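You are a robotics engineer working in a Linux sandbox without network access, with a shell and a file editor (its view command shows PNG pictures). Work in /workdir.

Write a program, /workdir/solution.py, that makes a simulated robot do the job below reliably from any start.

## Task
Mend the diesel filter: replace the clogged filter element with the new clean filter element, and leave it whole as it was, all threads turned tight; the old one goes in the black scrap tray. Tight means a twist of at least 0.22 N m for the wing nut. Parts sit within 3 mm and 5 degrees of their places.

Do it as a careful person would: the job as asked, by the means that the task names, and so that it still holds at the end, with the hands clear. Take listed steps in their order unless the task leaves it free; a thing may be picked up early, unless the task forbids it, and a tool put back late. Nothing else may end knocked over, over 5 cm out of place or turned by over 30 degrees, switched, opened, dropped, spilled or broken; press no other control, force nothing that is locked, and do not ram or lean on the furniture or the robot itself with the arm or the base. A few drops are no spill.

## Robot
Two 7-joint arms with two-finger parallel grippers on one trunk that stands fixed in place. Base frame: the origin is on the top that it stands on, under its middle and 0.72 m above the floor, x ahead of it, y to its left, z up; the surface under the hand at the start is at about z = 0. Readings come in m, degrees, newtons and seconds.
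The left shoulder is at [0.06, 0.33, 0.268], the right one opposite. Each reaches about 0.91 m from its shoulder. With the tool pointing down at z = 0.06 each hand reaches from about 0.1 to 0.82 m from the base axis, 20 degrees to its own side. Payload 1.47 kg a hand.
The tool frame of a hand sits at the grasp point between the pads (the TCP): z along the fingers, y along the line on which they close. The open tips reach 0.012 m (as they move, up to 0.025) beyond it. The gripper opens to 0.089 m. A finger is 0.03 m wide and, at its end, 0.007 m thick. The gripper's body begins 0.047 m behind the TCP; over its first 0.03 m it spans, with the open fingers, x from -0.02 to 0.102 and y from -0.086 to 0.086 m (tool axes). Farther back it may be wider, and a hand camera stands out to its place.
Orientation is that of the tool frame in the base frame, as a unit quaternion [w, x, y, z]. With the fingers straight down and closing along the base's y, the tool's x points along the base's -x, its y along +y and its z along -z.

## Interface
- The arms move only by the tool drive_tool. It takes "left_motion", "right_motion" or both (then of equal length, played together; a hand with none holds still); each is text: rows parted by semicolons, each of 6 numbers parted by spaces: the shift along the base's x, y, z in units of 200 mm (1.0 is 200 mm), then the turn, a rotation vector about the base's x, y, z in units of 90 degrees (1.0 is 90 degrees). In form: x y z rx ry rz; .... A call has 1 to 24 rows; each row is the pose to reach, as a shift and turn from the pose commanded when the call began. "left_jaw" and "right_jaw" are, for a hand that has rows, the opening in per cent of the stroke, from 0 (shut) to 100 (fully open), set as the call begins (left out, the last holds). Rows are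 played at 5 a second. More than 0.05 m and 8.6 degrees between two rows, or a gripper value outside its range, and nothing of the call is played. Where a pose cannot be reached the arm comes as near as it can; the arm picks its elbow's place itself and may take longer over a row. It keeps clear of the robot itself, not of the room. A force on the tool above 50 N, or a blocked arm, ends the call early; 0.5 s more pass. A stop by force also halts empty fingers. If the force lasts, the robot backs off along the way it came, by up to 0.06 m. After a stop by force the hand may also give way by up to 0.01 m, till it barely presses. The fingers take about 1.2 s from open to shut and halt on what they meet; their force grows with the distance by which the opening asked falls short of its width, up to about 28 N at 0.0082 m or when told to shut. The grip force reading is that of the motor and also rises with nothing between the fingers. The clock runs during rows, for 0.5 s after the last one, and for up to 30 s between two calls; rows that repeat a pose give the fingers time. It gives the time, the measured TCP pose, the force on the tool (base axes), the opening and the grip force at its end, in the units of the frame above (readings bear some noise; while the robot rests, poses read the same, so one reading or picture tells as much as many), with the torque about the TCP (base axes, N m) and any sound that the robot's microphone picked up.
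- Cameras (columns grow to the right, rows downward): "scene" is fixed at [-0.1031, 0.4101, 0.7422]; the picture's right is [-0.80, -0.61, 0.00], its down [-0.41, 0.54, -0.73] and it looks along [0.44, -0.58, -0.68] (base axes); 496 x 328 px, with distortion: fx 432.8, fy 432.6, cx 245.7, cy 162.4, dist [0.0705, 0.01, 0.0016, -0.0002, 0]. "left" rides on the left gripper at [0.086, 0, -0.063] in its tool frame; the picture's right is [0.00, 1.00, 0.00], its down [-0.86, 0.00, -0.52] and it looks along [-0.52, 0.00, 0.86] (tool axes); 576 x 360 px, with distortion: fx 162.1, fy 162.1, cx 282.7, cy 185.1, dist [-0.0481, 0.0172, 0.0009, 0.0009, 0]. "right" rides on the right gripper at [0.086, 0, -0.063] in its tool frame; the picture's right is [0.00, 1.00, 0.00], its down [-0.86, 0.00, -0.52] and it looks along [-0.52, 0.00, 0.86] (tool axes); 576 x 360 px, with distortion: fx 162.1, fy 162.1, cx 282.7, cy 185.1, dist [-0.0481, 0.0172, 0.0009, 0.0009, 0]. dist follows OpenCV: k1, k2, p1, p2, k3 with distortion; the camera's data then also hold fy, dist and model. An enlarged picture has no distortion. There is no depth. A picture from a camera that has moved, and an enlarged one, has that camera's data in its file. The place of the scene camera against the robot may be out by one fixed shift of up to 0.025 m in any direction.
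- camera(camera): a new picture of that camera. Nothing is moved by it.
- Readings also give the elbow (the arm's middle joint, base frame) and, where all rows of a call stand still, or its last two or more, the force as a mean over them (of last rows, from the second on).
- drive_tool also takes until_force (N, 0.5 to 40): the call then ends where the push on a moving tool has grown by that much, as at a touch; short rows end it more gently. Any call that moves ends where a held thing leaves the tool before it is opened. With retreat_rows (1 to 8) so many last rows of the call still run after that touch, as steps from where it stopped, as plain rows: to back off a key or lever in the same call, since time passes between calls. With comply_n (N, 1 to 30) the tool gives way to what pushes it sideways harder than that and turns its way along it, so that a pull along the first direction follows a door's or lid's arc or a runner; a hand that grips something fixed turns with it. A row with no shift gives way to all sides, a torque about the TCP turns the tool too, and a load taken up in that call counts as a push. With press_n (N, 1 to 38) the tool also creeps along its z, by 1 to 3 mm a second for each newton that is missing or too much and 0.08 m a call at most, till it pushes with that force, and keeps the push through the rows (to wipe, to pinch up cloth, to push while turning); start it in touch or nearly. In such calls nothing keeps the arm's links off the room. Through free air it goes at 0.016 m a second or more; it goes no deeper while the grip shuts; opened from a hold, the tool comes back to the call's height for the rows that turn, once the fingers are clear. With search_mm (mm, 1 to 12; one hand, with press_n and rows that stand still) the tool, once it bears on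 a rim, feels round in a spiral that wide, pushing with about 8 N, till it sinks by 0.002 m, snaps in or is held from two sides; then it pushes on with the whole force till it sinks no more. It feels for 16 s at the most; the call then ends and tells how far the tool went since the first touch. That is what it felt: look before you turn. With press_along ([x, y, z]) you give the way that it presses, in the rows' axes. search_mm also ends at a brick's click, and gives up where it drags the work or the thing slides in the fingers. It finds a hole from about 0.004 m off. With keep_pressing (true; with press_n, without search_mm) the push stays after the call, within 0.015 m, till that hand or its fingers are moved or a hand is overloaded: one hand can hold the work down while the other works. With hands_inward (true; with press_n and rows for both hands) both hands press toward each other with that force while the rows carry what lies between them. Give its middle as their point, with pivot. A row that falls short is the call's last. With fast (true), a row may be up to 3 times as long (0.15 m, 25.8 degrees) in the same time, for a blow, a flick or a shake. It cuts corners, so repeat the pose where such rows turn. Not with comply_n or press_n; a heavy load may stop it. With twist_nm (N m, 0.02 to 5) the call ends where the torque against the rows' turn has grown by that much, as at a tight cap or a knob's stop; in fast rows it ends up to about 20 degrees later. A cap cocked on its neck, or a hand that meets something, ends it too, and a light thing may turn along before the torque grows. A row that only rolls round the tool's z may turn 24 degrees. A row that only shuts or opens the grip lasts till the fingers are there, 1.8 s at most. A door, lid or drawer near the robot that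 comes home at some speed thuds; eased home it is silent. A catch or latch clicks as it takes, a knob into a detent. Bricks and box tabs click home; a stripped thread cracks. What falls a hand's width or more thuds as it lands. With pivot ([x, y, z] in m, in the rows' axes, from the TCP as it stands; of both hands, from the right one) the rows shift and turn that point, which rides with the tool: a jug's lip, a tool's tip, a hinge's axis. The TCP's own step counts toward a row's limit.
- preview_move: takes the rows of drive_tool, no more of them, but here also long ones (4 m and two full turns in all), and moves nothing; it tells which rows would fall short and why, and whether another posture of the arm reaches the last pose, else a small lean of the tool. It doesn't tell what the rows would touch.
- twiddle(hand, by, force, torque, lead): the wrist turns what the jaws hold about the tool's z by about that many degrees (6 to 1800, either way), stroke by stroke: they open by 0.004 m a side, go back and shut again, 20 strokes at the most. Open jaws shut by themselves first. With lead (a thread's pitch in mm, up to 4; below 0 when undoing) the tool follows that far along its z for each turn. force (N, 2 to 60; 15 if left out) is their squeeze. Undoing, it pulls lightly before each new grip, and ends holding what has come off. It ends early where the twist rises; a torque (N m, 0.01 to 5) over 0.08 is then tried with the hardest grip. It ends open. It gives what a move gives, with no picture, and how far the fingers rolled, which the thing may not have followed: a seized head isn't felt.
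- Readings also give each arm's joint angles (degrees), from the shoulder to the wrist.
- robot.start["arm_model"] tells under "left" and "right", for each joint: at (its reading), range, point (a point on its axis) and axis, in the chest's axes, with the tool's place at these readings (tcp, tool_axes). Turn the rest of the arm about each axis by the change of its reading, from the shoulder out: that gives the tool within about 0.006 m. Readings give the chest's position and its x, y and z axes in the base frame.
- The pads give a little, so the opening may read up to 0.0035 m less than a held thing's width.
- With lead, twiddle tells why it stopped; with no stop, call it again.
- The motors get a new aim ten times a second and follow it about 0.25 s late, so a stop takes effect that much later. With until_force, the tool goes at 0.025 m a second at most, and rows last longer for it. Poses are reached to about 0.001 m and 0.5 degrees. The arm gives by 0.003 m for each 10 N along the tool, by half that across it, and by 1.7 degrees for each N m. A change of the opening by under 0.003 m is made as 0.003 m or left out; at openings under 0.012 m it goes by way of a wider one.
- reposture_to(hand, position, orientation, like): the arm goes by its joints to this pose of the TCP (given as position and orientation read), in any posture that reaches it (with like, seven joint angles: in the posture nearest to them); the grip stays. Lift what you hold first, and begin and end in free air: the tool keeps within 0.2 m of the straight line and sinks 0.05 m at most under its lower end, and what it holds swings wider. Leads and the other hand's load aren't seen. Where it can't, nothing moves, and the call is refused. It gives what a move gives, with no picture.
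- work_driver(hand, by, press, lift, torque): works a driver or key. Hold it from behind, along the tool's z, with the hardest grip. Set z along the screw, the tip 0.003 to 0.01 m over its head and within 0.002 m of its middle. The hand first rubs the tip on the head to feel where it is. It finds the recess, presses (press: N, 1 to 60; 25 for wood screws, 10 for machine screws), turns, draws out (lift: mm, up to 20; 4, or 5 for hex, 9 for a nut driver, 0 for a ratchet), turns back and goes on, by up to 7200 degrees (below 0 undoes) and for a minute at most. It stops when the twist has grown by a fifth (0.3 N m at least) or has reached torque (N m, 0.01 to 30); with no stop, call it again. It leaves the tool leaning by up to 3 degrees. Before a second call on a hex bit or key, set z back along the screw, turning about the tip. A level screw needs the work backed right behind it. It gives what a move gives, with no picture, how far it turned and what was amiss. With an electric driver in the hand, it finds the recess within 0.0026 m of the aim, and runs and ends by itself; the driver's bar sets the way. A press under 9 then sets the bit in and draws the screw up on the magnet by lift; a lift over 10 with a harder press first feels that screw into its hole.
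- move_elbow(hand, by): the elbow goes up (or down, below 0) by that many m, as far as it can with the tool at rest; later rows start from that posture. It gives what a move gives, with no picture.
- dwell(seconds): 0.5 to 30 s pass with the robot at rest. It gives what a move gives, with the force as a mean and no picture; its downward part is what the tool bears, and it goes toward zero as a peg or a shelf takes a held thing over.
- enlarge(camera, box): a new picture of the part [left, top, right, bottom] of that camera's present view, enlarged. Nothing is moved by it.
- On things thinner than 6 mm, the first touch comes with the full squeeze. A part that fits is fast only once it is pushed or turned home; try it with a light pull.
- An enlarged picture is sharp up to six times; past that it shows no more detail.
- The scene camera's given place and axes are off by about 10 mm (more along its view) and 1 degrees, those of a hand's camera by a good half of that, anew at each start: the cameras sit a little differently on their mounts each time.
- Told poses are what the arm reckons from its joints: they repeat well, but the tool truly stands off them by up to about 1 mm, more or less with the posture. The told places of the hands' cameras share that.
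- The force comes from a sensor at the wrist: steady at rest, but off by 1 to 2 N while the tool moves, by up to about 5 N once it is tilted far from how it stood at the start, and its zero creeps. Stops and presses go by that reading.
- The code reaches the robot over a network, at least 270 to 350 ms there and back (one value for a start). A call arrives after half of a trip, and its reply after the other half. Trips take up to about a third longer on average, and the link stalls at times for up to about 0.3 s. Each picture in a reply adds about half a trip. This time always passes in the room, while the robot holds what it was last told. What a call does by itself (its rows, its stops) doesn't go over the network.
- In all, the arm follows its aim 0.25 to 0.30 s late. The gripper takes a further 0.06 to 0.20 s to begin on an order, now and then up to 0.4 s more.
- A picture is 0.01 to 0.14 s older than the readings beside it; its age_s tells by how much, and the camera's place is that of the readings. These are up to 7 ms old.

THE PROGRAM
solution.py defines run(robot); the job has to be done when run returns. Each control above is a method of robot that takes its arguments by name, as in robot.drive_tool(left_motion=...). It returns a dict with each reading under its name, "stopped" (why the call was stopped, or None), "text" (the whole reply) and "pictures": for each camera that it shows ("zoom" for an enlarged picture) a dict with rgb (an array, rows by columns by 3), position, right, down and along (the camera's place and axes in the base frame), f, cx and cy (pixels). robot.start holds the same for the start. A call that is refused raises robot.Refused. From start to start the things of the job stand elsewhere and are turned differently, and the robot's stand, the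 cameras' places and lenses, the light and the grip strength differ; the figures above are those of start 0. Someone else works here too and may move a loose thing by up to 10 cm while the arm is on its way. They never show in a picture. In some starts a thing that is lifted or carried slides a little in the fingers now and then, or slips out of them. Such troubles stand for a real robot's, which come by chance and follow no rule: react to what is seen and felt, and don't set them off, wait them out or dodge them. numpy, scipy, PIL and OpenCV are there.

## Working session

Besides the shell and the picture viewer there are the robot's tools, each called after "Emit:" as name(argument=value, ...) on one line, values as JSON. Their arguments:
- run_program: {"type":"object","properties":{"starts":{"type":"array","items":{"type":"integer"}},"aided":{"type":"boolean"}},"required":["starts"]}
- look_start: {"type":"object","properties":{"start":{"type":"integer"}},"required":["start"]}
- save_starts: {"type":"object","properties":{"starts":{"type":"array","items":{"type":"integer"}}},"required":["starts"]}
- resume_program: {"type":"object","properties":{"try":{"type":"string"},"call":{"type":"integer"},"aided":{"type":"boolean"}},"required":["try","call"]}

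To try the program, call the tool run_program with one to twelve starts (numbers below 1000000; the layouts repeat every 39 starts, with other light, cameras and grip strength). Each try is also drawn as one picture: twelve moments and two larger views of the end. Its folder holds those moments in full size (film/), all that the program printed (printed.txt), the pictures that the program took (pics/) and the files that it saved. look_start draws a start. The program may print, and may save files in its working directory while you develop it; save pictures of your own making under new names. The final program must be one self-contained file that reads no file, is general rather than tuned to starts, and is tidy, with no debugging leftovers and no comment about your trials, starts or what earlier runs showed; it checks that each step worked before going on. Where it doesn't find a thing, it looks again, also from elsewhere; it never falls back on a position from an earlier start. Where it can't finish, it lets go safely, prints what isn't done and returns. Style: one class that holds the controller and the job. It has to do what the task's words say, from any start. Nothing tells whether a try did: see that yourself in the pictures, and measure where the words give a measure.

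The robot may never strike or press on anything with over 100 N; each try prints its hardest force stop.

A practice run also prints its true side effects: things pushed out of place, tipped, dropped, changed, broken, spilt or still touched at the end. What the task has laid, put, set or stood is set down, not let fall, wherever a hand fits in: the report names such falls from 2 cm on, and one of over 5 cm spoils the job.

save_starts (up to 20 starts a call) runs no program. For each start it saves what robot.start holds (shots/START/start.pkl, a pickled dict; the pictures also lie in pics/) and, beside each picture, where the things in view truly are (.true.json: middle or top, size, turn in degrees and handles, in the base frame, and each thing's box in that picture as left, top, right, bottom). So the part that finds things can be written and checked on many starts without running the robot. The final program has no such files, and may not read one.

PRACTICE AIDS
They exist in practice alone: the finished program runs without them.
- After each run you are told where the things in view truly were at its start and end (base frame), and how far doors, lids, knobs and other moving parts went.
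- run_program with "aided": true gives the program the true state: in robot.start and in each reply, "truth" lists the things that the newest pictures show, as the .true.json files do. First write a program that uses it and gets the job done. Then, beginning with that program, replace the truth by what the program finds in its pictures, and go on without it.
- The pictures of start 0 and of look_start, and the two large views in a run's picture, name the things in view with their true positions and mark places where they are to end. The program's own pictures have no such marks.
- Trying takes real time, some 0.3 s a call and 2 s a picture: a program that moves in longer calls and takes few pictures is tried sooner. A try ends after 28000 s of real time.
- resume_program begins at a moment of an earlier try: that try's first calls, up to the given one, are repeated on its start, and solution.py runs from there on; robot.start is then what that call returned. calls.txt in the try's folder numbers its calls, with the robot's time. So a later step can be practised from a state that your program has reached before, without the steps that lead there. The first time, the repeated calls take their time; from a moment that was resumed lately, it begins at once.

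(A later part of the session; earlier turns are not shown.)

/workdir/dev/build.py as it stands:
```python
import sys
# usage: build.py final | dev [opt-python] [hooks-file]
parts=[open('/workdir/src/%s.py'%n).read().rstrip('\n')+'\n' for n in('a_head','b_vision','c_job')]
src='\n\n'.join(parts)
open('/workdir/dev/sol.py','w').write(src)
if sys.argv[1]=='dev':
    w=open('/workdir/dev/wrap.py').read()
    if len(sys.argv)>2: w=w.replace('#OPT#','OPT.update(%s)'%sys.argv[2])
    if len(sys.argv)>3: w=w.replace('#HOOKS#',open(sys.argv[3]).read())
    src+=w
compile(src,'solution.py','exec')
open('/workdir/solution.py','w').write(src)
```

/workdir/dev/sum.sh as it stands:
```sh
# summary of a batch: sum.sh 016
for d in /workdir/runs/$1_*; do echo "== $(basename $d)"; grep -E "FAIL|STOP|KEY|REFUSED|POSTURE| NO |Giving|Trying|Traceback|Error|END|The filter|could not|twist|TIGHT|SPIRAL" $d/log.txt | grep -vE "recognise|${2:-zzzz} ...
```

```bash
cd /workdir && python3 dev/build.py dev "dict(jpg=1)"
```

```text
(no output)
```

Emit:
run_program(starts=[149,150,151,152,153,154,155,156,157,158,159,160], aided=true)

```text
start 149: the program ran to its end; ended at 986 s after 503 calls; force stops 0; side effects: none; picture: runs/042_start149/film.png
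truly, at the start (base frame, m): filter bowl middle [0.196, 0.085, 0.076], turned -117.0 degrees; clean filter element middle [0.29, 0.338, 0.038], turned -174.0 degrees; filter lid middle [0.196, 0.085, 0.091], turned -117.0 degrees; wing nut middle [0.196, 0.085, 0.147], turned -117.0 degrees; scrap top [0.123, -0.145, 0.004], turned -54.0 degrees; leaflet middle [0.59, -0.094, 0.133], turned -99.0 degrees
truly, at the end (base frame, m): filter bowl middle [0.195, 0.085, 0.076], turned -117.0 degrees; clean filter element middle [0.195, 0.085, 0.06], turned 129.0 degrees; filter lid middle [0.196, 0.084, 0.091], turned -108.0 degrees; wing nut middle [0.195, 0.085, 0.147], turned -172.0 degrees; clogged filter element middle [0.128, -0.12, 0.042], turned -131.0 degrees; scrap top [0.123, -0.145, 0.004], turned -54.0 degrees; black scrap tray middle [0.123, -0.145, 0.02], turned -54.0 degrees

start 150: the program ran to its end; ended at 1292 s after 583 calls; force stops 0; side effects: none; picture: runs/042_start150/film.png
truly, at the start (base frame, m): filter bowl middle [0.187, 0.046, 0.076], turned -85.0 degrees; clean filter element middle [0.202, 0.232, 0.038], turned 149.0 degrees; filter lid middle [0.187, 0.046, 0.091], turned -85.0 degrees; wing nut middle [0.187, 0.046, 0.147], turned -85.0 degrees; scrap top [0.196, -0.168, 0.004], turned -50.0 degrees; leaflet middle [0.51, -0.089, 0.133], turned -84.0 degrees; black scrap tray middle [0.196, -0.168, 0.02], turned -50.0 degrees
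truly, at the end (base frame, m): filter bowl middle [0.187, 0.046, 0.076], turned -85.0 degrees; clean filter element middle [0.186, 0.046, 0.06], turned 41.0 degrees; filter lid middle [0.186, 0.046, 0.091], turned -80.0 degrees; wing nut middle [0.187, 0.046, 0.147], turned -38.0 degrees; clogged filter element middle [0.224, -0.17, 0.042], turned -111.0 degrees; scrap top [0.196, -0.168, 0.004], turned -50.0 degrees; black scrap tray middle [0.196, -0.168, 0.02], turned -50.0 degrees; leaflet middle [0.51, -0.089, 0.133], turned -84.0 degrees

start 151: the program ran to its end; ended at 993 s after 500 calls; force stops 0; side effects: none; picture: runs/042_start151/film.png
truly, at the start (base frame, m): filter bowl middle [0.328, -0.187, 0.076], turned -22.0 degrees; clean filter element middle [0.258, 0.038, 0.038], turned -70.0 degrees; filter lid middle [0.328, -0.187, 0.091], turned -22.0 degrees; wing nut middle [0.328, -0.187, 0.147], turned -22.0 degrees; scrap top [0.433, -0.387, 0.004], turned -63.0 degrees; leaflet middle [0.539, -0.065, 0.133], turned -50.0 degrees; black scrap tray middle [0.433, -0.387, 0.02], turned -63.0 degrees
truly, at the end (base frame, m): filter bowl middle [0.328, -0.188, 0.076], turned -22.0 degrees; clean filter element middle [0.328, -0.188, 0.06], turned 178.0 degrees; filter lid middle [0.328, -0.188, 0.091], turned -149.0 degrees; wing nut middle [0.328, -0.188, 0.147], turned 83.0 degrees; clogged filter element middle [0.436, -0.387, 0.042], turned -66.0 degrees; scrap top [0.433, -0.387, 0.004], turned -63.0 degrees; leaflet middle [0.539, -0.065, 0.133], turned -50.0 degrees; black scrap tray middle [0.433, -0.387, 0.02], turned -63.0 degrees

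start 152: the program ran to its end; ended at 942 s after 473 calls; force stops 0; side effects: none; picture: runs/042_start152/film.png
truly, at the start (base frame, m): filter bowl middle [0.234, 0.049, 0.076], turned -164.0 degrees; clean filter element middle [0.256, 0.238, 0.038], turned -69.0 degrees; filter lid middle [0.234, 0.049, 0.091], turned -164.0 degrees; wing nut middle [0.234, 0.049, 0.147], turned -164.0 degrees; scrap top [0.198, -0.203, 0.004], turned -70.0 degrees; leaflet middle [0.568, -0.045, 0.133], turned -107.0 degrees; black scrap tray middle [0.198, -0.203, 0.02], turned -70.0 degrees
truly, at the end (base frame, m): filter bowl middle [0.233, 0.05, 0.076], turned -164.0 degrees; clean filter element middle [0.234, 0.05, 0.06], turned -71.0 degrees; filter lid middle [0.234, 0.05, 0.091], turned -163.0 degrees; wing nut middle [0.233, 0.05, 0.147], turned -41.0 degrees; clogged filter element middle [0.212, -0.175, 0.042], turned 172.0 degrees; scrap top [0.198, -0.203, 0.004], turned -70.0 degrees; black scrap tray middle [0.198, -0.203, 0.02], turned -70.0 degrees; leaflet middle [0.568, -0.045, 0.133], turned -107.0 degrees

start 153: the program ran to its end; ended at 980 s after 498 calls; force stops 0; side effects: none; picture: runs/042_start153/film.png
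truly, at the start (base frame, m): filter bowl middle [0.26, -0.084, 0.076], turned 14.0 degrees; clean filter element middle [0.171, 0.045, 0.038], turned 155.0 degrees; filter lid middle [0.26, -0.084, 0.091], turned 14.0 degrees; wing nut middle [0.26, -0.084, 0.147], turned 14.0 degrees; scrap top [0.369, -0.273, 0.004], turned -74.0 degrees; leaflet middle [0.563, 0.142, 0.133], turned -45.0 degrees; black scrap tray middle [0.369, -0.273, 0.02], turned -74.0 degrees
truly, at the end (base frame, m): filter bowl middle [0.259, -0.084, 0.076], turned 14.0 degrees; filter lid middle [0.259, -0.083, 0.091], turned 16.0 degrees; wing nut middle [0.259, -0.084, 0.147], turned 121.0 degrees; clogged filter element middle [0.369, -0.273, 0.042], turned -21.0 degrees; scrap top [0.369, -0.273, 0.004], turned -74.0 degrees; black scrap tray middle [0.369, -0.273, 0.02], turned -74.0 degrees; leaflet middle [0.563, 0.142, 0.133], turned -45.0 degrees

start 154: the program ran to its end; ended at 985 s after 500 calls; force stops 0; side effects: none; picture: runs/042_start154/film.png
truly, at the start (base frame, m): filter bowl middle [0.204, -0.149, 0.076], turned -77.0 degrees; clean filter element middle [0.191, 0.049, 0.038], turned 26.0 degrees; filter lid middle [0.204, -0.149, 0.091], turned -77.0 degrees; wing nut middle [0.204, -0.149, 0.147], turned -77.0 degrees; scrap top [0.224, -0.369, 0.004], turned -92.0 degrees; leaflet middle [0.529, -0.156, 0.133], turned -91.0 degrees; black scrap tray middle [0.224, -0.369, 0.02], turned -92.0 degrees
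truly, at the end (base frame, m): filter bowl middle [0.204, -0.149, 0.076], turned -77.0 degrees; clean filter element middle [0.205, -0.149, 0.06], turned 49.0 degrees; filter lid middle [0.204, -0.15, 0.091], turned -81.0 degrees; wing nut middle [0.204, -0.149, 0.147], turned -64.0 degrees; clogged filter element middle [0.247, -0.39, 0.042], turned -142.0 degrees; scrap top [0.224, -0.369, 0.004], turned -92.0 degrees; black scrap tray middle [0.224, -0.369, 0.02], turned -92.0 degrees; leaflet middle [0.529, -0.156, 0.133], turned -91.0 degrees

start 155: the program ran to its end; ended at 935 s after 488 calls; force stops 0; side effects: none; picture: runs/042_start155/film.png
truly, at the start (base frame, m): filter bowl middle [0.178, -0.032, 0.076], turned -115.0 degrees; clean filter element middle [0.194, 0.156, 0.038], turned -51.0 degrees; filter lid middle [0.178, -0.032, 0.091], turned -115.0 degrees; wing nut middle [0.178, -0.032, 0.147], turned -115.0 degrees; scrap top [0.245, -0.286, 0.004], turned -118.0 degrees; black scrap tray middle [0.245, -0.286, 0.02], turned -118.0 degrees; leaflet middle [0.505, -0.03, 0.133], turned -87.0 degrees
truly, at the end (base frame, m): filter bowl middle [0.178, -0.033, 0.076], turned -115.0 degrees; clean filter element middle [0.179, -0.032, 0.06], turned -57.0 degrees; filter lid middle [0.178, -0.032, 0.091], turned -103.0 degrees; wing nut middle [0.178, -0.033, 0.147], turned -46.0 degrees; clogged filter element middle [0.274, -0.278, 0.042], turned -174.0 degrees; scrap top [0.245, -0.286, 0.004], turned -118.0 degrees; leaflet middle [0.505, -0.03, 0.133], turned -87.0 degrees; black scrap tray middle [0.245, -0.286, 0.02], turned -118.0 degrees

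start 156: the program ran to its end; ended at 933 s after 479 calls; force stops 0; side effects: none; picture: runs/042_start156/film.png
truly, at the start (base frame, m): filter bowl middle [0.197, 0.002, 0.076], turned -107.0 degrees; clean filter element middle [0.344, 0.205, 0.038], turned 158.0 degrees; filter lid middle [0.197, 0.002, 0.091], turned -107.0 degrees; wing nut middle [0.197, 0.002, 0.147], turned -107.0 degrees; scrap top [0.273, -0.27, 0.004], turned -109.0 degrees; black scrap tray middle [0.273, -0.27, 0.02], turned -109.0 degrees; leaflet middle [0.632, -0.092, 0.133], turned -88.0 degrees
truly, at the end (base frame, m): filter bowl middle [0.197, 0.002, 0.076], turned -107.0 degrees; clean filter element middle [0.195, 0.003, 0.06], turned 166.0 degrees; filter lid middle [0.196, 0.003, 0.091], turned -118.0 degrees; wing nut middle [0.197, 0.002, 0.147], turned -47.0 degrees; clogged filter element middle [0.293, -0.276, 0.042], turned -162.0 degrees; scrap top [0.273, -0.27, 0.004], turned -109.0 degrees; black scrap tray middle [0.273, -0.27, 0.02], turned -109.0 degrees

start 157: the program ran to its end; ended at 980 s after 498 calls; force stops 0; side effects: none; picture: runs/042_start157/film.png
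truly, at the start (base frame, m): filter bowl middle [0.332, -0.25, 0.076], turned -54.0 degrees; clean filter element middle [0.052, -0.139, 0.038], turned 26.0 degrees; filter lid middle [0.332, -0.25, 0.091], turned -54.0 degrees; wing nut middle [0.332, -0.25, 0.147], turned -54.0 degrees; scrap top [0.483, -0.424, 0.004], turned -29.0 degrees; leaflet middle [0.511, -0.021, 0.133], turned -29.0 degrees; black scrap tray middle [0.483, -0.424, 0.02], turned -29.0 degrees
truly, at the end (base frame, m): filter bowl middle [0.332, -0.25, 0.076], turned -54.0 degrees; filter lid middle [0.333, -0.25, 0.091], turned -52.0 degrees; wing nut middle [0.332, -0.25, 0.147], turned 86.0 degrees; clogged filter element middle [0.485, -0.424, 0.042], turned -89.0 degrees; scrap top [0.483, -0.424, 0.004], turned -29.0 degrees; leaflet middle [0.511, -0.021, 0.133], turned -29.0 degrees; black scrap tray middle [0.483, -0.424, 0.02], turned -29.0 degrees

start 158: the program ran to its end; ended at 972 s after 504 calls; force stops 0; side effects: none; picture: runs/042_start158/film.png
truly, at the start (base frame, m): filter bowl middle [0.135, -0.161, 0.076], turned -150.0 degrees; clean filter element middle [0.088, 0.077, 0.038], turned -137.0 degrees; filter lid middle [0.135, -0.161, 0.091], turned -150.0 degrees; wing nut middle [0.135, -0.161, 0.147], turned -150.0 degrees; scrap top [0.257, -0.456, 0.004], turned -94.0 degrees; leaflet middle [0.512, -0.275, 0.133], turned -104.0 degrees; black scrap tray middle [0.257, -0.456, 0.02], turned -94.0 degrees
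truly, at the end (base frame, m): filter bowl middle [0.135, -0.16, 0.076], turned -150.0 degrees; filter lid middle [0.135, -0.16, 0.091], turned -148.0 degrees; wing nut middle [0.135, -0.16, 0.147], turned -54.0 degrees; clogged filter element middle [0.261, -0.457, 0.042], turned 109.0 degrees; scrap top [0.257, -0.456, 0.004], turned -94.0 degrees

start 159: the program ran to its end; ended at 933 s after 495 calls; force stops 0; side effects: none; picture: runs/042_start159/film.png
truly, at the start (base frame, m): filter bowl middle [0.196, -0.031, 0.076], turned -140.0 degrees; clean filter element middle [0.286, 0.177, 0.038], turned -66.0 degrees; filter lid middle [0.196, -0.031, 0.091], turned -140.0 degrees; wing nut middle [0.196, -0.031, 0.147], turned -140.0 degrees; scrap top [0.249, -0.294, 0.004], turned -85.0 degrees; leaflet middle [0.623, -0.004, 0.133], turned -75.0 degrees; black scrap tray middle [0.249, -0.294, 0.02], turned -85.0 degrees
truly, at the end (base frame, m): filter bowl middle [0.196, -0.031, 0.076], turned -140.0 degrees; clean filter element middle [0.196, -0.031, 0.06], turned -68.0 degrees; filter lid middle [0.196, -0.031, 0.091], turned -157.0 degrees; wing nut middle [0.196, -0.031, 0.147], turned -54.0 degrees; clogged filter element middle [0.267, -0.271, 0.042], turned 164.0 degrees; scrap top [0.249, -0.294, 0.004], turned -85.0 degrees; black scrap tray middle [0.249, -0.294, 0.02], turned -85.0 degrees

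start 160: the program ran to its end; ended at 961 s after 495 calls; force stops 0; side effects: none; picture: runs/042_start160/film.png
truly, at the start (base frame, m): filter bowl middle [0.162, 0.014, 0.076], turned -106.0 degrees; clean filter element middle [0.347, 0.088, 0.038], turned -55.0 degrees; filter lid middle [0.162, 0.014, 0.091], turned -106.0 degrees; wing nut middle [0.162, 0.014, 0.147], turned -106.0 degrees; scrap top [0.369, -0.241, 0.004], turned -99.0 degrees; black scrap tray middle [0.369, -0.241, 0.02], turned -99.0 degrees; leaflet middle [0.63, 0.038, 0.133], turned -106.0 degrees
truly, at the end (base frame, m): filter bowl middle [0.162, 0.014, 0.076], turned -106.0 degrees; clean filter element middle [0.161, 0.015, 0.06], turned -46.0 degrees; filter lid middle [0.162, 0.015, 0.091], turned -111.0 degrees; wing nut middle [0.162, 0.014, 0.147], turned -39.0 degrees; clogged filter element middle [0.37, -0.241, 0.042], turned -149.0 degrees; scrap top [0.369, -0.241, 0.004], turned -99.0 degrees
```

```bash
cd /workdir; sh dev/sum.sh 042 "twist| NO " 170; cat runs/042_start151/printed.txt | tail -5
```

```text
== 042_start149
The filter has its clean element and is tight; the clogged element is in the scrap tray.
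END real 1335 cpu 48 elbow-wall 0.204 right use 209 elbow-dev 0.108 left tighten_nut 372
== 042_start150
 329 #170    KEY heard thud
 329 #170    STOP stopped in row 6 (right hand): the held thing left the tool; the commanded pose is now the measured one
 329 #170    FAIL set_down the part has slipped from the fingers p=[349.3 160.1 117.3] yaw=-70 roll=-50 tilt=-0 F=[-0.1 -0.2  0. ] Tz=0.01 gap=0.0 j3=13
Trying again: the part has slipped from the fingers.
 811 #357    FAIL pick_up the fingers have missed their hold p=[347.3 156.8 26.8] yaw=-81 roll=-39 tilt=0 F=[0.1 0.  0.1] Tz=0.00 gap=0.0 j3=11
Trying again: the fingers have missed their hold.
 813 #358    TIGHT -28 right [347.3 156.8 26.8] [-81.1   0.2]
 827 #364    FAIL pick_up the wing nut is not where it was p=[347.2 157.2 81.4] yaw=-261 roll=141 tilt=0 F=[-0.4 -0.2 -0.1] Tz=0.00 gap=42.8 j3=-8
Trying again: the wing nut is not where it was.
 972 #423   SPIRAL 1.5 ): it sank and bears again, or is held from two sides; the commanded pose is now t [[-0.0001, -0.0008, -0.008]] [0.187, 0.046, 0.076]
The filter has its clean element and is tight; the clogged element is in the scrap tray.
END real 1683 cpu 170 elbow-wall 0.157 right set_in_tray 239 elbow-dev 0.093 right slip_on_stud 286
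== 042_start151
 567 #286   KEY heard thud
 567 #286   STOP stopped in row 6 (right hand): the held thing left the tool; the commanded pose is now the measured one
 567 #286   FAIL slip_on_stud the part has slipped from the fingers p=[149.9 91.0 285.2] yaw=-105 roll=3 tilt=0 F=[ 0.2 -0.6  0.4] Tz=-0.01 gap=0.0 j3=31
Trying again: the part has slipped from the fingers.
 692 #347   SPIRAL 1.5 ): it sank and bears again, or is held from two sides; the commanded pose is now t [[-0.0006, -0.0006, -0.008]] [0.328, -0.187, 0.076]
The filter has its clean element and is tight; the clogged element is in the scrap tray.
END real 1370 cpu 52 elbow-wall 0.53 right set_down 201 elbow-dev 0.096 right slip_on_stud 334
== 042_start152
 531 #267   SPIRAL 1.5 ): it sank and bears again, or is held from two sides; the commanded pose is now t [[-0.0001, -0.0009, -0.053]] [0.234, 0.049, 0.076]
 646 #327   SPIRAL 1.5 ): it sank and bears again, or is held from two sides; the commanded pose is now t [[-0.0002, -0.0006, -0.0079]] [0.233, 0.049, 0.076]
The filter has its clean element and is tight; the clogged element is in the scrap tray.
END real 1292 cpu 49 elbow-wall 0.159 right set_in_tray 207 elbow-dev 0.095 right set_in_tray 204
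== 042_start153
 554 #285    FAIL pick_up the fingers have missed their hold p=[280.1 121.6 26.1] yaw=-87 roll=-29 tilt=-0 F=[-0.6 -0.7 -0.3] Tz=0.02 gap=0.0 j3=21
Trying again: the fingers have missed their hold.
 556 #286    TIGHT -29 right [280.1 121.6 26.1] [-86.8  -0.2]
 610 #314    FAIL pick_up the wing nut is not where it was p=[280.5 120.6 82.4] yaw=-267 roll=43 tilt=-0 F=[ 0.3 -0.5  0.2] Tz=0.00 gap=42.8 j3=-9
Trying again: the wing nut is not where it was.
The filter has its clean element and is tight; the clogged element is in the scrap tray.
END real 1308 cpu 66 elbow-wall 0.281 left use 328 elbow-dev 0.087 right calibrate_camera 21
== 042_start154
 452 #232    FAIL pick_up the clean element is not where it was p=[189.4 54.7 140.4] yaw=-110 roll=1 tilt=0 F=[-0.1  0.6  0.2] Tz=0.00 gap=78.0 j3=30
Trying again: the clean element is not where it was.
 567 #285   SPIRAL 1.5 ): it sank and bears again, or is held from two sides; the commanded pose is now t [[0.0006, -0.001, -0.0003]] [0.204, -0.149, 0.076]
The filter has its clean element and is tight; the clogged element is in the scrap tray.
END real 1368 cpu 56 elbow-wall 0.265 right calibrate_camera 40 elbow-dev 0.148 right unscrew_nut 161
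== 042_start155
The filter has its clean element and is tight; the clogged element is in the scrap tray.
END real 1313 cpu 49 elbow-wall 0.21 right slip_on_stud 297 elbow-dev 0.095 right set_down 178
== 042_start156
   3 #3  KEY head pan, tilt [-6.1, 66.2]
   7 #4  KEY head pan, tilt [-6.1, 66.2]
   9 #5  KEY head pan, tilt [-6.1, 66.2]
  12 #6  KEY head pan, tilt [-6.1, 66.2]
  15 #7  KEY head pan, tilt [-6.1, 66.2]
  18 #8  KEY head pan, tilt [-6.1, 66.2]
  20 #9  KEY head pan, tilt [-6.1, 66.2]
  32 #16  KEY head pan, tilt [-6.1, 66.2]
  37 #18  KEY head pan, tilt [-6.1, 66.2]
  41 #20   KEY head pan, tilt [-6.1, 66.2]
  43 #21   KEY head pan, tilt [-6.1, 66.2]
  46 #24   KEY head pan, tilt [-6.1, 66.2]
  49 #26   KEY head pan, tilt [-6.1, 66.2]
  54 #28   KEY head pan, tilt [-6.1, 66.2]
  55 #29   KEY head pan, tilt [-6.1, 66.2]
  57 #31   KEY head pan, tilt [-6.1, 66.2]
  59 #32   KEY head pan, tilt [-6.1, 66.2]
  62 #33   KEY head pan, tilt [-6.1, 66.2]
  63 #34   KEY head pan, tilt [-6.1, 66.2]
  65 #36   KEY head pan, tilt [-6.1, 66.2]
  68 #37   KEY head pan, tilt [-6.1, 66.2]
  69 #38   KEY head pan, tilt [-6.1, 66.2]
  71 #40   KEY head pan, tilt [-6.1, 66.2]
  73 #41   KEY head pan, tilt [-6.1, 66.2]
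  75 #42   KEY head pan, tilt [-6.1, 66.2]
  78 #44   KEY head pan, tilt [-6.1, 66.2]
  81 #45   KEY head pan, tilt [-6.1, 66.2]
  83 #46   KEY head pan, tilt [-6.1, 66.2]
  85 #47   KEY head pan, tilt [-6.1, 66.2]
  87 #49   KEY head pan, tilt [-6.1, 66.2]
  91 #50   KEY head pan, tilt [-6.1, 66.2]
  92 #51   KEY head pan, tilt [-6.1, 66.2]
  94 #52   KEY head pan, tilt [-6.1, 66.2]
  95 #53   KEY head pan, tilt [-6.1, 66.2]
  97 #54   KEY head pan, tilt [-6.1, 66.2]
  99 #55   KEY head pan, tilt [-6.1, 66.2]
 101 #56   KEY head pan, tilt [-6.1, 66.2]
 104 #57   KEY head pan, tilt [-6.1, 66.2]
 106 #59   KEY head pan, tilt [-6.1, 66.2]
 108 #60   KEY head pan, tilt [-6.1, 66.2]
 111 #61   KEY head pan, tilt [-6.1, 66.2]
 114 #62   KEY head pan, tilt [-6.1, 66.2]
 116 #63   KEY head pan, tilt [-6.1, 66.2]
 119 #65   KEY head pan, tilt [-6.1, 66.2]
 120 #66   KEY head pan, tilt [-6.1, 66.2]
 121 #67   KEY head pan, tilt [-6.1, 66.2]
 122 #68   KEY head pan, tilt [-6.1, 66.2]
 125 #69   KEY head pan, tilt [-6.1, 66.2]
 128 #70   KEY head pan, tilt [-6.1, 66.2]
 130 #71   KEY head pan, tilt [-6.1, 66.2]
 133 #72   KEY head pan, tilt [-6.1, 66.2]
 135 #74   KEY head pan, tilt [-6.1, 66.2]
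 137 #75   KEY head pan, tilt [-6.1, 66.2]
 140 #76   KEY head pan, tilt [-6.1, 66.2]
 142 #77   KEY head pan, tilt [-6.1, 66.2]
 145 #78   KEY head pan, tilt [-6.1, 66.2]
 147 #80   KEY head pan, tilt [-6.1, 66.2]
 148 #81   KEY head pan, tilt [-6.1, 66.2]
 149 #82   KEY head pan, tilt [-6.1, 66.2]
 151 #83   KEY head pan, tilt [-6.1, 66.2]
 153 #84   KEY head pan, tilt [-6.1, 66.2]
 156 #85   KEY head pan, tilt [-6.1, 66.2]
 158 #86   KEY head pan, tilt [-6.1, 66.2]
 160 #87   KEY head pan, tilt [-6.1, 66.2]
 163 #89   KEY head pan, tilt [-6.1, 66.2]
 165 #90   KEY head pan, tilt [-6.1, 66.2]
 168 #91   KEY head pan, tilt [-6.1, 66.2]
 170 #92   KEY head pan, tilt [-6.1, 66.2]
 172 #93   KEY head pan, tilt [-6.1, 66.2]
 175 #95   KEY head pan, tilt [-6.1, 66.2]
 176 #96   KEY head pan, tilt [-6.1, 66.2]
 177 #97   KEY head pan, tilt [-6.1, 66.2]
 179 #98   KEY head pan, tilt [-6.1, 66.2]
 182 #99   KEY head pan, tilt [-6.1, 66.2]
 184 #100   KEY head pan, tilt [-6.1, 66.2]
 187 #101   KEY head pan, tilt [-6.1, 66.2]
 190 #103   KEY head pan, tilt [-6.1, 66.2]
 191 #104   KEY head pan, tilt [-6.1, 66.2]
 192 #105   KEY head pan, tilt [-6.1, 66.2]
 193 #106   KEY head pan, tilt [-6.1, 66.2]
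 195 #107   KEY head pan, tilt [-6.1, 66.2]
 198 #108   KEY head pan, tilt [-6.1, 66.2]
 200 #109   KEY head pan, tilt [-6.1, 66.2]
 203 #110   KEY head pan, tilt [-6.1, 66.2]
 205 #112   KEY head pan, tilt [-6.1, 66.2]
 206 #113   KEY head pan, tilt [-6.1, 66.2]
 208 #114   KEY head pan, tilt [-6.1, 66.2]
 209 #115   KEY head pan, tilt [-6.1, 66.2]
 211 #116   KEY head pan, tilt [-6.1, 66.2]
 214 #117   KEY head pan, tilt [-6.1, 66.2]
 216 #118   KEY head pan, tilt [-6.1, 66.2]
 218 #119   KEY head pan, tilt [-6.1, 66.2]
 221 #121   KEY head pan, tilt [-6.1, 66.2]
 222 #122   KEY head pan, tilt [-6.1, 66.2]
 224 #123   KEY head pan, tilt [-6.1, 66.2]
 226 #124   KEY head pan, tilt [-6.1, 66.2]
 227 #125   KEY head pan, tilt [-6.1, 66.2]
 233 #126   KEY head pan, tilt [-6.1, 66.2]
 234 #127   KEY head pan, tilt [-6.1, 66.2]
 235 #128   KEY head pan, tilt [-6.1, 66.2]
 237 #129   KEY head pan, tilt [-6.1, 66.2]
 240 #130   KEY head pan, tilt [-6.1, 66.2]
 242 #132   KEY head pan, tilt [-6.1, 66.2]
 244 #133   KEY head pan, tilt [-6.1, 66.2]
 245 #134   KEY head pan, tilt [-6.1, 66.2]
 246 #135   KEY head pan, tilt [-6.1, 66.2]
 248 #136   KEY head pan, tilt [-6.1, 66.2]
 250 #137   KEY head pan, tilt [-6.1, 66.2]
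 251 #138   KEY head pan, tilt [-6.1, 66.2]
 257 #139   KEY head pan, tilt [-6.1, 66.2]
 259 #140   KEY head pan, tilt [-6.1, 66.2]
 260 #141   KEY head pan, tilt [-6.1, 66.2]
 262 #142   KEY head pan, tilt [-6.1, 66.2]
 264 #143   KEY head pan, tilt [-6.1, 66.2]
 267 #145   KEY head pan, tilt [-6.1, 66.2]
 268 #146   KEY head pan, tilt [-6.1, 66.2]
 269 #147   KEY head pan, tilt [-6.1, 66.2]
 272 #148   KEY head pan, tilt [-6.1, 66.2]
 273 #149   KEY head pan, tilt [-6.1, 66.2]
 274 #150   KEY head pan, tilt [-6.1, 66.2]
 280 #151   KEY head pan, tilt [-6.1, 66.2]
 282 #152   KEY head pan, tilt [-6.1, 66.2]
 283 #153   KEY head pan, tilt [-6.1, 66.2]
 285 #154   KEY head pan, tilt [-6.1, 66.2]
 288 #155   KEY head pan, tilt [-6.1, 66.2]
 290 #157   KEY head pan, tilt [-6.1, 66.2]
 291 #158   KEY head pan, tilt [-6.1, 66.2]
 292 #159   KEY head pan, tilt [-6.1, 66.2]
 294 #160   KEY head pan, tilt [-6.1, 66.2]
 296 #161   KEY head pan, tilt [-6.1, 66.2]
 298 #162   KEY head pan, tilt [-6.1, 66.2]
 299 #163   KEY head pan, tilt [-6.1, 66.2]
 304 #164   KEY head pan, tilt [-6.1, 66.2]
 307 #165   KEY head pan, tilt [-6.1, 66.2]
 309 #166   KEY head pan, tilt [-6.1, 66.2]
 311 #168   KEY head pan, tilt [-6.1, 66.2]
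 313 #169    KEY head pan, tilt [-6.1, 66.2]
 317 #170    KEY head pan, tilt [-6.1, 66.2]
 319 #171    KEY head pan, tilt [-6.1, 66.2]
 323 #172    KEY head pan, tilt [-6.1, 66.2]
 326 #173    KEY head pan, tilt [-6.1, 66.2]
 328 #174    KEY head pan, tilt [-6.1, 66.2]
 329 #175    KEY head pan, tilt [-6.1, 66.2]
 335 #177   KEY head pan, tilt [-6.1, 66.2]
 337 #178   KEY head pan, tilt [-6.1, 66.2]
 339 #180   KEY head pan, tilt [-6.1, 66.2]
 343 #181   KEY head pan, tilt [-6.1, 66.2]
 345 #182   KEY head pan, tilt [-6.1, 66.2]
 348 #184   KEY head pan, tilt [-6.1, 66.2]
 350 #185   KEY head pan, tilt [-6.1, 66.2]
 353 #186    KEY head pan, tilt [-6.1, 66.2]
 354 #187    KEY head pan, tilt [-6.1, 66.2]
 358 #188    KEY head pan, tilt [-6.1, 66.2]
 361 #189    KEY head pan, tilt [-6.1, 66.2]
 363 #190    KEY head pan, tilt [-6.1, 66.2]
 364 #191    KEY head pan, tilt [-6.1, 66.2]
 368 #193   KEY head pan, tilt [-6.1, 66.2]
 370 #194   KEY head pan, tilt [-6.1, 66.2]
 373 #196   KEY head pan, tilt [-6.1, 66.2]
 376 #197   KEY head pan, tilt [-6.1, 66.2]
 378 #198   KEY head pan, tilt [-6.1, 66.2]
 379 #199   KEY head pan, tilt [-6.1, 66.2]
 380 #200   KEY head pan, tilt [-6.1, 66.2]
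 382 #201   KEY head pan, tilt [-6.1, 66.2]
 385 #203   KEY head pan, tilt [-6.1, 66.2]
 386 #204   KEY head pan, tilt [-6.1, 66.2]
 388 #205    KEY head pan, tilt [-6.1, 66.2]
 392 #206    KEY head pan, tilt [-6.1, 66.2]
 394 #207    KEY head pan, tilt [-6.1, 66.2]
 398 #208    KEY head pan, tilt [-6.1, 66.2]
 401 #209    KEY head pan, tilt [-6.1, 66.2]
 403 #210    KEY head pan, tilt [-6.1, 66.2]
 404 #211    KEY head pan, tilt [-6.1, 66.2]
 408 #213   KEY head pan, tilt [-6.1, 66.2]
 412 #214   KEY head pan, tilt [-6.1, 66.2]
 414 #216   KEY head pan, tilt [-6.1, 66.2]
 418 #217   KEY head pan, tilt [-6.1, 66.2]
 419 #218   KEY head pan, tilt [-6.1, 66.2]
 420 #219   KEY head pan, tilt [-6.1, 66.2]
 422 #220   KEY head pan, tilt [-6.1, 66.2]
 423 #221   KEY head pan, tilt [-6.1, 66.2]
 426 #223   KEY head pan, tilt [-6.1, 66.2]
 429 #224   KEY head pan, tilt [-6.1, 66.2]
 433 #225   KEY head pan, tilt [-6.1, 66.2]
 436 #228    KEY head pan, tilt [-6.1, 66.2]
 438 #229    KEY head pan, tilt [-6.1, 66.2]
 442 #230    KEY head pan, tilt [-6.1, 66.2]
 444 #231    KEY head pan, tilt [-6.1, 66.2]
 446 #232    KEY head pan, tilt [-6.1, 66.2]
 448 #233    KEY head pan, tilt [-6.1, 66.2]
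 451 #235    KEY head pan, tilt [-6.1, 66.2]
 455 #236    KEY head pan, tilt [-6.1, 66.2]
 456 #237    KEY head pan, tilt [-6.1, 66.2]
 459 #239    KEY head pan, tilt [-6.1, 66.2]
 462 #240    KEY head pan, tilt [-6.1, 66.2]
 464 #241    KEY head pan, tilt [-6.1, 66.2]
 466 #243    KEY head pan, tilt [-6.1, 66.2]
 469 #244   KEY head pan, tilt [-6.1, 66.2]
 472 #245   KEY head pan, tilt [-6.1, 66.2]
 475 #249   KEY head pan, tilt [-6.1, 66.2]
 477 #250   KEY head pan, tilt [-6.1, 66.2]
 478 #251   KEY head pan, tilt [-6.1, 66.2]
 483 #252   KEY head pan, tilt [-6.1, 66.2]
 488 #253   KEY head pan, tilt [-6.1, 66.2]
 492 #254   KEY head pan, tilt [-6.1, 66.2]
 497 #255   KEY head pan, tilt [-6.1, 66.2]
 498 #256   KEY head pan, tilt [-6.1, 66.2]
 501 #258   KEY head pan, tilt [-6.1, 66.2]
 502 #259  KEY head pan, tilt [-6.1, 66.2]
 504 #260  KEY head pan, tilt [-6.1, 66.2]
 509 #262    KEY head pan, tilt [-6.1, 66.2]
 511 #263    KEY head pan, tilt [-6.1, 66.2]
 514 #265    KEY head pan, tilt [-6.1, 66.2]
 517 #266    KEY head pan, tilt [-6.1, 66.2]
 519 #267    KEY head pan, tilt [-6.1, 66.2]
 521 #269    KEY head pan, tilt [-6.1, 66.2]
 524 #270   KEY head pan, tilt [-6.1, 66.2]
 527 #271   KEY head pan, tilt [-6.1, 66.2]
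 530 #274   KEY head pan, tilt [-6.1, 66.2]
 532 #275   KEY head pan, tilt [-6.1, 66.2]
 533 #276   KEY head pan, tilt [-6.1, 66.2]
 534 #277   KEY head pan, tilt [-6.1, 66.2]
 539 #278   KEY head pan, tilt [-6.1, 66.2]
 543 #279   KEY head pan, tilt [-6.1, 66.2]
 545 #280   KEY head pan, tilt [-6.1, 66.2]
 547 #282   KEY head pan, tilt [-6.1, 66.2]
 549 #283  KEY head pan, tilt [-6.1, 66.2]
 550 #284  KEY head pan, tilt [-6.1, 66.2]
 552 #285  KEY head pan, tilt [-6.1, 66.2]
 556 #287    KEY head pan, tilt [-6.1, 66.2]
 557 #288    KEY head pan, tilt [-6.1, 66.2]
 560 #290    KEY head pan, tilt [-6.1, 66.2]
 564 #291    KEY head pan, tilt [-6.1, 66.2]
 565 #292    KEY head pan, tilt [-6.1, 66.2]
 566 #293    KEY head pan, tilt [-6.1, 66.2]
 567 #294    KEY head pan, tilt [-6.1, 66.2]
 569 #295    KEY head pan, tilt [-6.1, 66.2]
 572 #297    KEY head pan, tilt [-6.1, 66.2]
 574 #298   KEY head pan, tilt [-6.1, 66.2]
 576 #299   KEY head pan, tilt [-6.1, 66.2]
 579 #302   KEY head pan, tilt [-6.1, 66.2]
 580 #303   KEY head pan, tilt [-6.1, 66.2]
 582 #304   KEY head pan, tilt [-6.1, 66.2]
 587 #305   KEY head pan, tilt [-6.1, 66.2]
 592 #306   KEY head pan, tilt [-6.1, 66.2]
 597 #307   KEY head pan, tilt [-6.1, 66.2]
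 599 #308   KEY head pan, tilt [-6.1, 66.2]
 600 #309   KEY head pan, tilt [-6.1, 66.2]
 603 #311   KEY head pan, tilt [-6.1, 66.2]
 605 #312  KEY head pan, tilt [-6.1, 66.2]
 606 #313  KEY head pan, tilt [-6.1, 66.2]
 607 #314  KEY head pan, tilt [-6.1, 66.2]
 611 #316    KEY head pan, tilt [-6.1, 66.2]
 613 #317    KEY head pan, tilt [-6.1, 66.2]
 618 #319    KEY head pan, tilt [-6.1, 66.2]
 621 #320    KEY head pan, tilt [-6.1, 66.2]
 623 #321    KEY head pan, tilt [-6.1, 66.2]
 626 #323    KEY head pan, tilt [-6.1, 66.2]
 628 #324   KEY head pan, tilt [-6.1, 66.2]
 631 #325   KEY head pan, tilt [-6.1, 66.2]
 634 #326   KEY head pan, tilt [-6.1, 66.2]
 635 #327   KEY head pan, tilt [-6.1, 66.2]
 638 #330   KEY head pan, tilt [-6.1, 66.2]
 639 #331   KEY head pan, tilt [-6.1, 66.2]
 643 #332   KEY head pan, tilt [-6.1, 66.2]
 644 #333   KEY head pan, tilt [-6.1, 66.2]
 647 #335   KEY head pan, tilt [-6.1, 66.2]
 649 #336  KEY head pan, tilt [-6.1, 66.2]
 651 #337  KEY head pan, tilt [-6.1, 66.2]
 653 #338  KEY head pan, tilt [-6.1, 66.2]
 656 #340  KEY head pan, tilt [-6.1, 66.2]
 659 #342   KEY head pan, tilt [-6.1, 66.2]
 661 #343   KEY head pan, tilt [-6.1, 66.2]
 663 #345  KEY head pan, tilt [-6.1, 66.2]
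 665 #346  KEY head pan, tilt [-6.1, 66.2]
 669 #348  KEY head pan, tilt [-6.1, 66.2]
 673 #349  KEY head pan, tilt [-6.1, 66.2]
 675 #350  KEY head pan, tilt [-6.1, 66.2]
 680 #351  KEY head pan, tilt [-6.1, 66.2]
 683 #352  KEY head pan, tilt [-6.1, 66.2]
 685 #353  KEY head pan, tilt [-6.1, 66.2]
 688 #355  KEY head pan, tilt [-6.1, 66.2]
 690 #356  KEY head pan, tilt [-6.1, 66.2]
 695 #357  KEY head pan, tilt [-6.1, 66.2]
 697 #358  KEY head pan, tilt [-6.1, 66.2]
 700 #359  KEY head pan, tilt [-6.1, 66.2]
 702 #361  KEY head pan, tilt [-6.1, 66.2]
 704 #362  KEY head pan, tilt [-6.1, 66.2]
 705 #363  KEY head pan, tilt [-6.1, 66.2]
 706 #364  KEY head pan, tilt [-6.1, 66.2]
 708 #365  KEY head pan, tilt [-6.1, 66.2]
 714 #366  KEY head pan, tilt [-6.1, 66.2]
 716 #367  KEY head pan, tilt [-6.1, 66.2]
 718 #368  KEY head pan, tilt [-6.1, 66.2]
 721 #370  KEY head pan, tilt [-6.1, 66.2]
 723 #371  KEY head pan, tilt [-6.1, 66.2]
 728 #372  KEY head pan, tilt [-6.1, 66.2]
 730 #373  KEY head pan, tilt [-6.1, 66.2]
 733 #374  KEY head pan, tilt [-6.1, 66.2]
 735 #376  KEY head pan, tilt [-6.1, 66.2]
 738 #377  KEY head pan, tilt [-6.1, 66.2]
 743 #378  KEY head pan, tilt [-6.1, 66.2]
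 745 #379  KEY head pan, tilt [-6.1, 66.2]
 748 #380  KEY head pan, tilt [-6.1, 66.2]
 750 #382  KEY head pan, tilt [-6.1, 66.2]
 752 #383  KEY head pan, tilt [-6.1, 66.2]
 753 #384  KEY head pan, tilt [-6.1, 66.2]
 755 #385  KEY head pan, tilt [-6.1, 66.2]
 761 #386  KEY head pan, tilt [-6.1, 66.2]
 762 #387  KEY head pan, tilt [-6.1, 66.2]
 765 #388  KEY head pan, tilt [-6.1, 66.2]
 768 #390  KEY head pan, tilt [-6.1, 66.2]
 769 #391  KEY head pan, tilt [-6.1, 66.2]
 771 #392  KEY head pan, tilt [-6.1, 66.2]
 776 #393  KEY head pan, tilt [-6.1, 66.2]
 778 #394  KEY head pan, tilt [-6.1, 66.2]
 781 #395  KEY head pan, tilt [-6.1, 66.2]
 784 #397  KEY head pan, tilt [-6.1, 66.2]
 786 #398  KEY head pan, tilt [-6.1, 66.2]
 791 #399  KEY head pan, tilt [-6.1, 66.2]
 794 #400  KEY head pan, tilt [-6.1, 66.2]
 796 #401  KEY head pan, tilt [-6.1, 66.2]
 799 #403  KEY head pan, tilt [-6.1, 66.2]
 801 #404  KEY head pan, tilt [-6.1, 66.2]
 807 #405  KEY head pan, tilt [-6.1, 66.2]
 808 #406  KEY head pan, tilt [-6.1, 66.2]
 811 #407  KEY head pan, tilt [-6.1, 66.2]
 814 #409  KEY head pan, tilt [-6.1, 66.2]
 816 #410  KEY head pan, tilt [-6.1, 66.2]
 822 #411  KEY head pan, tilt [-6.1, 66.2]
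 823 #412  KEY head pan, tilt [-6.1, 66.2]
 826 #413  KEY head pan, tilt [-6.1, 66.2]
 828 #415  KEY head pan, tilt [-6.1, 66.2]
 830 #416  KEY head pan, tilt [-6.1, 66.2]
 832 #417  KEY head pan, tilt [-6.1, 66.2]
 838 #418  KEY head pan, tilt [-6.1, 66.2]
 840 #419  KEY head pan, tilt [-6.1, 66.2]
 843 #420  KEY head pan, tilt [-6.1, 66.2]
 845 #422  KEY head pan, tilt [-6.1, 66.2]
 846 #423  KEY head pan, tilt [-6.1, 66.2]
 848 #424  KEY head pan, tilt [-6.1, 66.2]
 849 #425  KEY head pan, tilt [-6.1, 66.2]
 851 #426  KEY head pan, tilt [-6.1, 66.2]
 857 #427  KEY head pan, tilt [-6.1, 66.2]
 859 #428  KEY head pan, tilt [-6.1, 66.2]
 861 #429  KEY head pan, tilt [-6.1, 66.2]
 864 #431  KEY head pan, tilt [-6.1, 66.2]
 865 #432  KEY head pan, tilt [-6.1, 66.2]
 866 #433  KEY head pan, tilt [-6.1, 66.2]
 868 #434  KEY head pan, tilt [-6.1, 66.2]
 871 #435  KEY head pan, tilt [-6.1, 66.2]
 872 #436  KEY head pan, tilt [-6.1, 66.2]
 873 #437  KEY head pan, tilt [-6.1, 66.2]
 875 #438  KEY head pan, tilt [-6.1, 66.2]
 876 #439  KEY head pan, tilt [-6.1, 66.2]
 877 #440  KEY head pan, tilt [-6.1, 66.2]
 879 #441  KEY head pan, tilt [-6.1, 66.2]
 880 #442  KEY head pan, tilt [-6.1, 66.2]
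 881 #443  KEY head pan, tilt [-6.1, 66.2]
 883 #444  KEY head pan, tilt [-6.1, 66.2]
 884 #445  KEY head pan, tilt [-6.1, 66.2]
 885 #446  KEY head pan, tilt [-6.1, 66.2]
 887 #447  KEY head pan, tilt [-6.1, 66.2]
 888 #448  KEY head pan, tilt [-6.1, 66.2]
 889 #449  KEY head pan, tilt [-6.1, 66.2]
 891 #450  KEY head pan, tilt [-6.1, 66.2]
 892 #451  KEY head pan, tilt [-6.1, 66.2]
 893 #452  KEY head pan, tilt [-6.1, 66.2]
 894 #453  KEY head pan, tilt [-6.1, 66.2]
 896 #454  KEY head pan, tilt [-6.1, 66.2]
 897 #455  KEY head pan, tilt [-6.1, 66.2]
 898 #456  KEY head pan, tilt [-6.1, 66.2]
 900 #457  KEY head pan, tilt [-6.1, 66.2]
 901 #458  KEY head pan, tilt [-6.1, 66.2]
 902 #459  KEY head pan, tilt [-6.1, 66.2]
 904 #460  KEY head pan, tilt [-6.1, 66.2]
 905 #461  KEY head pan, tilt [-6.1, 66.2]
 906 #462  KEY head pan, tilt [-6.1, 66.2]
 908 #463  KEY head pan, tilt [-6.1, 66.2]
 909 #464  KEY head pan, tilt [-6.1, 66.2]
 910 #465  KEY head pan, tilt [-6.1, 66.2]
 912 #466  KEY head pan, tilt [-6.1, 66.2]
 913 #467  KEY head pan, tilt [-6.1, 66.2]
 914 #468  KEY head pan, tilt [-6.1, 66.2]
 916 #469  KEY head pan, tilt [-6.1, 66.2]
 917 #470  KEY head pan, tilt [-6.1, 66.2]
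 918 #471  KEY head pan, tilt [-6.1, 66.2]
 920 #472  KEY head pan, tilt [-6.1, 66.2]
 922 #473  KEY head pan, tilt [-6.1, 66.2]
 924 #474  KEY head pan, tilt [-6.1, 66.2]
 926 #475  KEY head pan, tilt [-6.1, 66.2]
The filter has its clean element and is tight; the clogged element is in the scrap tray.
 929 #477   KEY head pan, tilt [-6.1, 66.2]
 930 #478   KEY head pan, tilt [-6.1, 66.2]
 933 #479  KEY head pan, tilt [-6.1, 66.2]
END real 1264 cpu 51 elbow-wall 0.214 right set_in_tray 226 elbow-dev 0.063 right put_on 338
== 042_start157
 685 #347   SPIRAL 1.5 ): it sank and bears again, or is held from two sides; the commanded pose is now t [[-0.0006, -0.0006, -0.0084]] [0.332, -0.25, 0.076]
The filter has its clean element and is tight; the clogged element is in the scrap tray.
END real 1375 cpu 50 elbow-wall 0.226 left slip_on_stud 275 elbow-dev 0.13 right unscrew_nut 56
== 042_start158
The filter has its clean element and is tight; the clogged element is in the scrap tray.
END real 1396 cpu 50 elbow-wall 0.237 right calibrate_camera 26 elbow-dev 0.197 right unscrew_nut 63
== 042_start159
 576 #306   SPIRAL 1.5 ): it sank and bears again, or is held from two sides; the commanded pose is now t [[-0.0012, -0.0007, -0.034]] [0.196, -0.031, 0.076]
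The filter has its clean element and is tight; the clogged element is in the scrap tray.
END real 1357 cpu 48 elbow-wall 0.135 right set_in_tray 220 elbow-dev 0.111 right set_in_tray 219
== 042_start160
 418 #217   STOP stopped in row 6 (right hand): the held thing left the tool; the commanded pose is now the measured one
 418 #217   FAIL lift_from_stud the part has slipped from the fingers p=[162.1 14.2 228.5] yaw=-120 roll=13 tilt=0 F=[ 0.3  0.2 -0.5] Tz=0.00 gap=4.8 j3=29
Trying again: the part has slipped from the fingers.
 567 #294   SPIRAL 1.5 ): it sank and bears again, or is held from two sides; the commanded pose is now t [[-0.0004, -0.0008, -0.0526]] [0.162, 0.014, 0.076]
The filter has its clean element and is tight; the clogged element is in the scrap tray.
END real 1366 cpu 49 elbow-wall 0.191 right set_down 196 elbow-dev 0.164 right set_down 196
```

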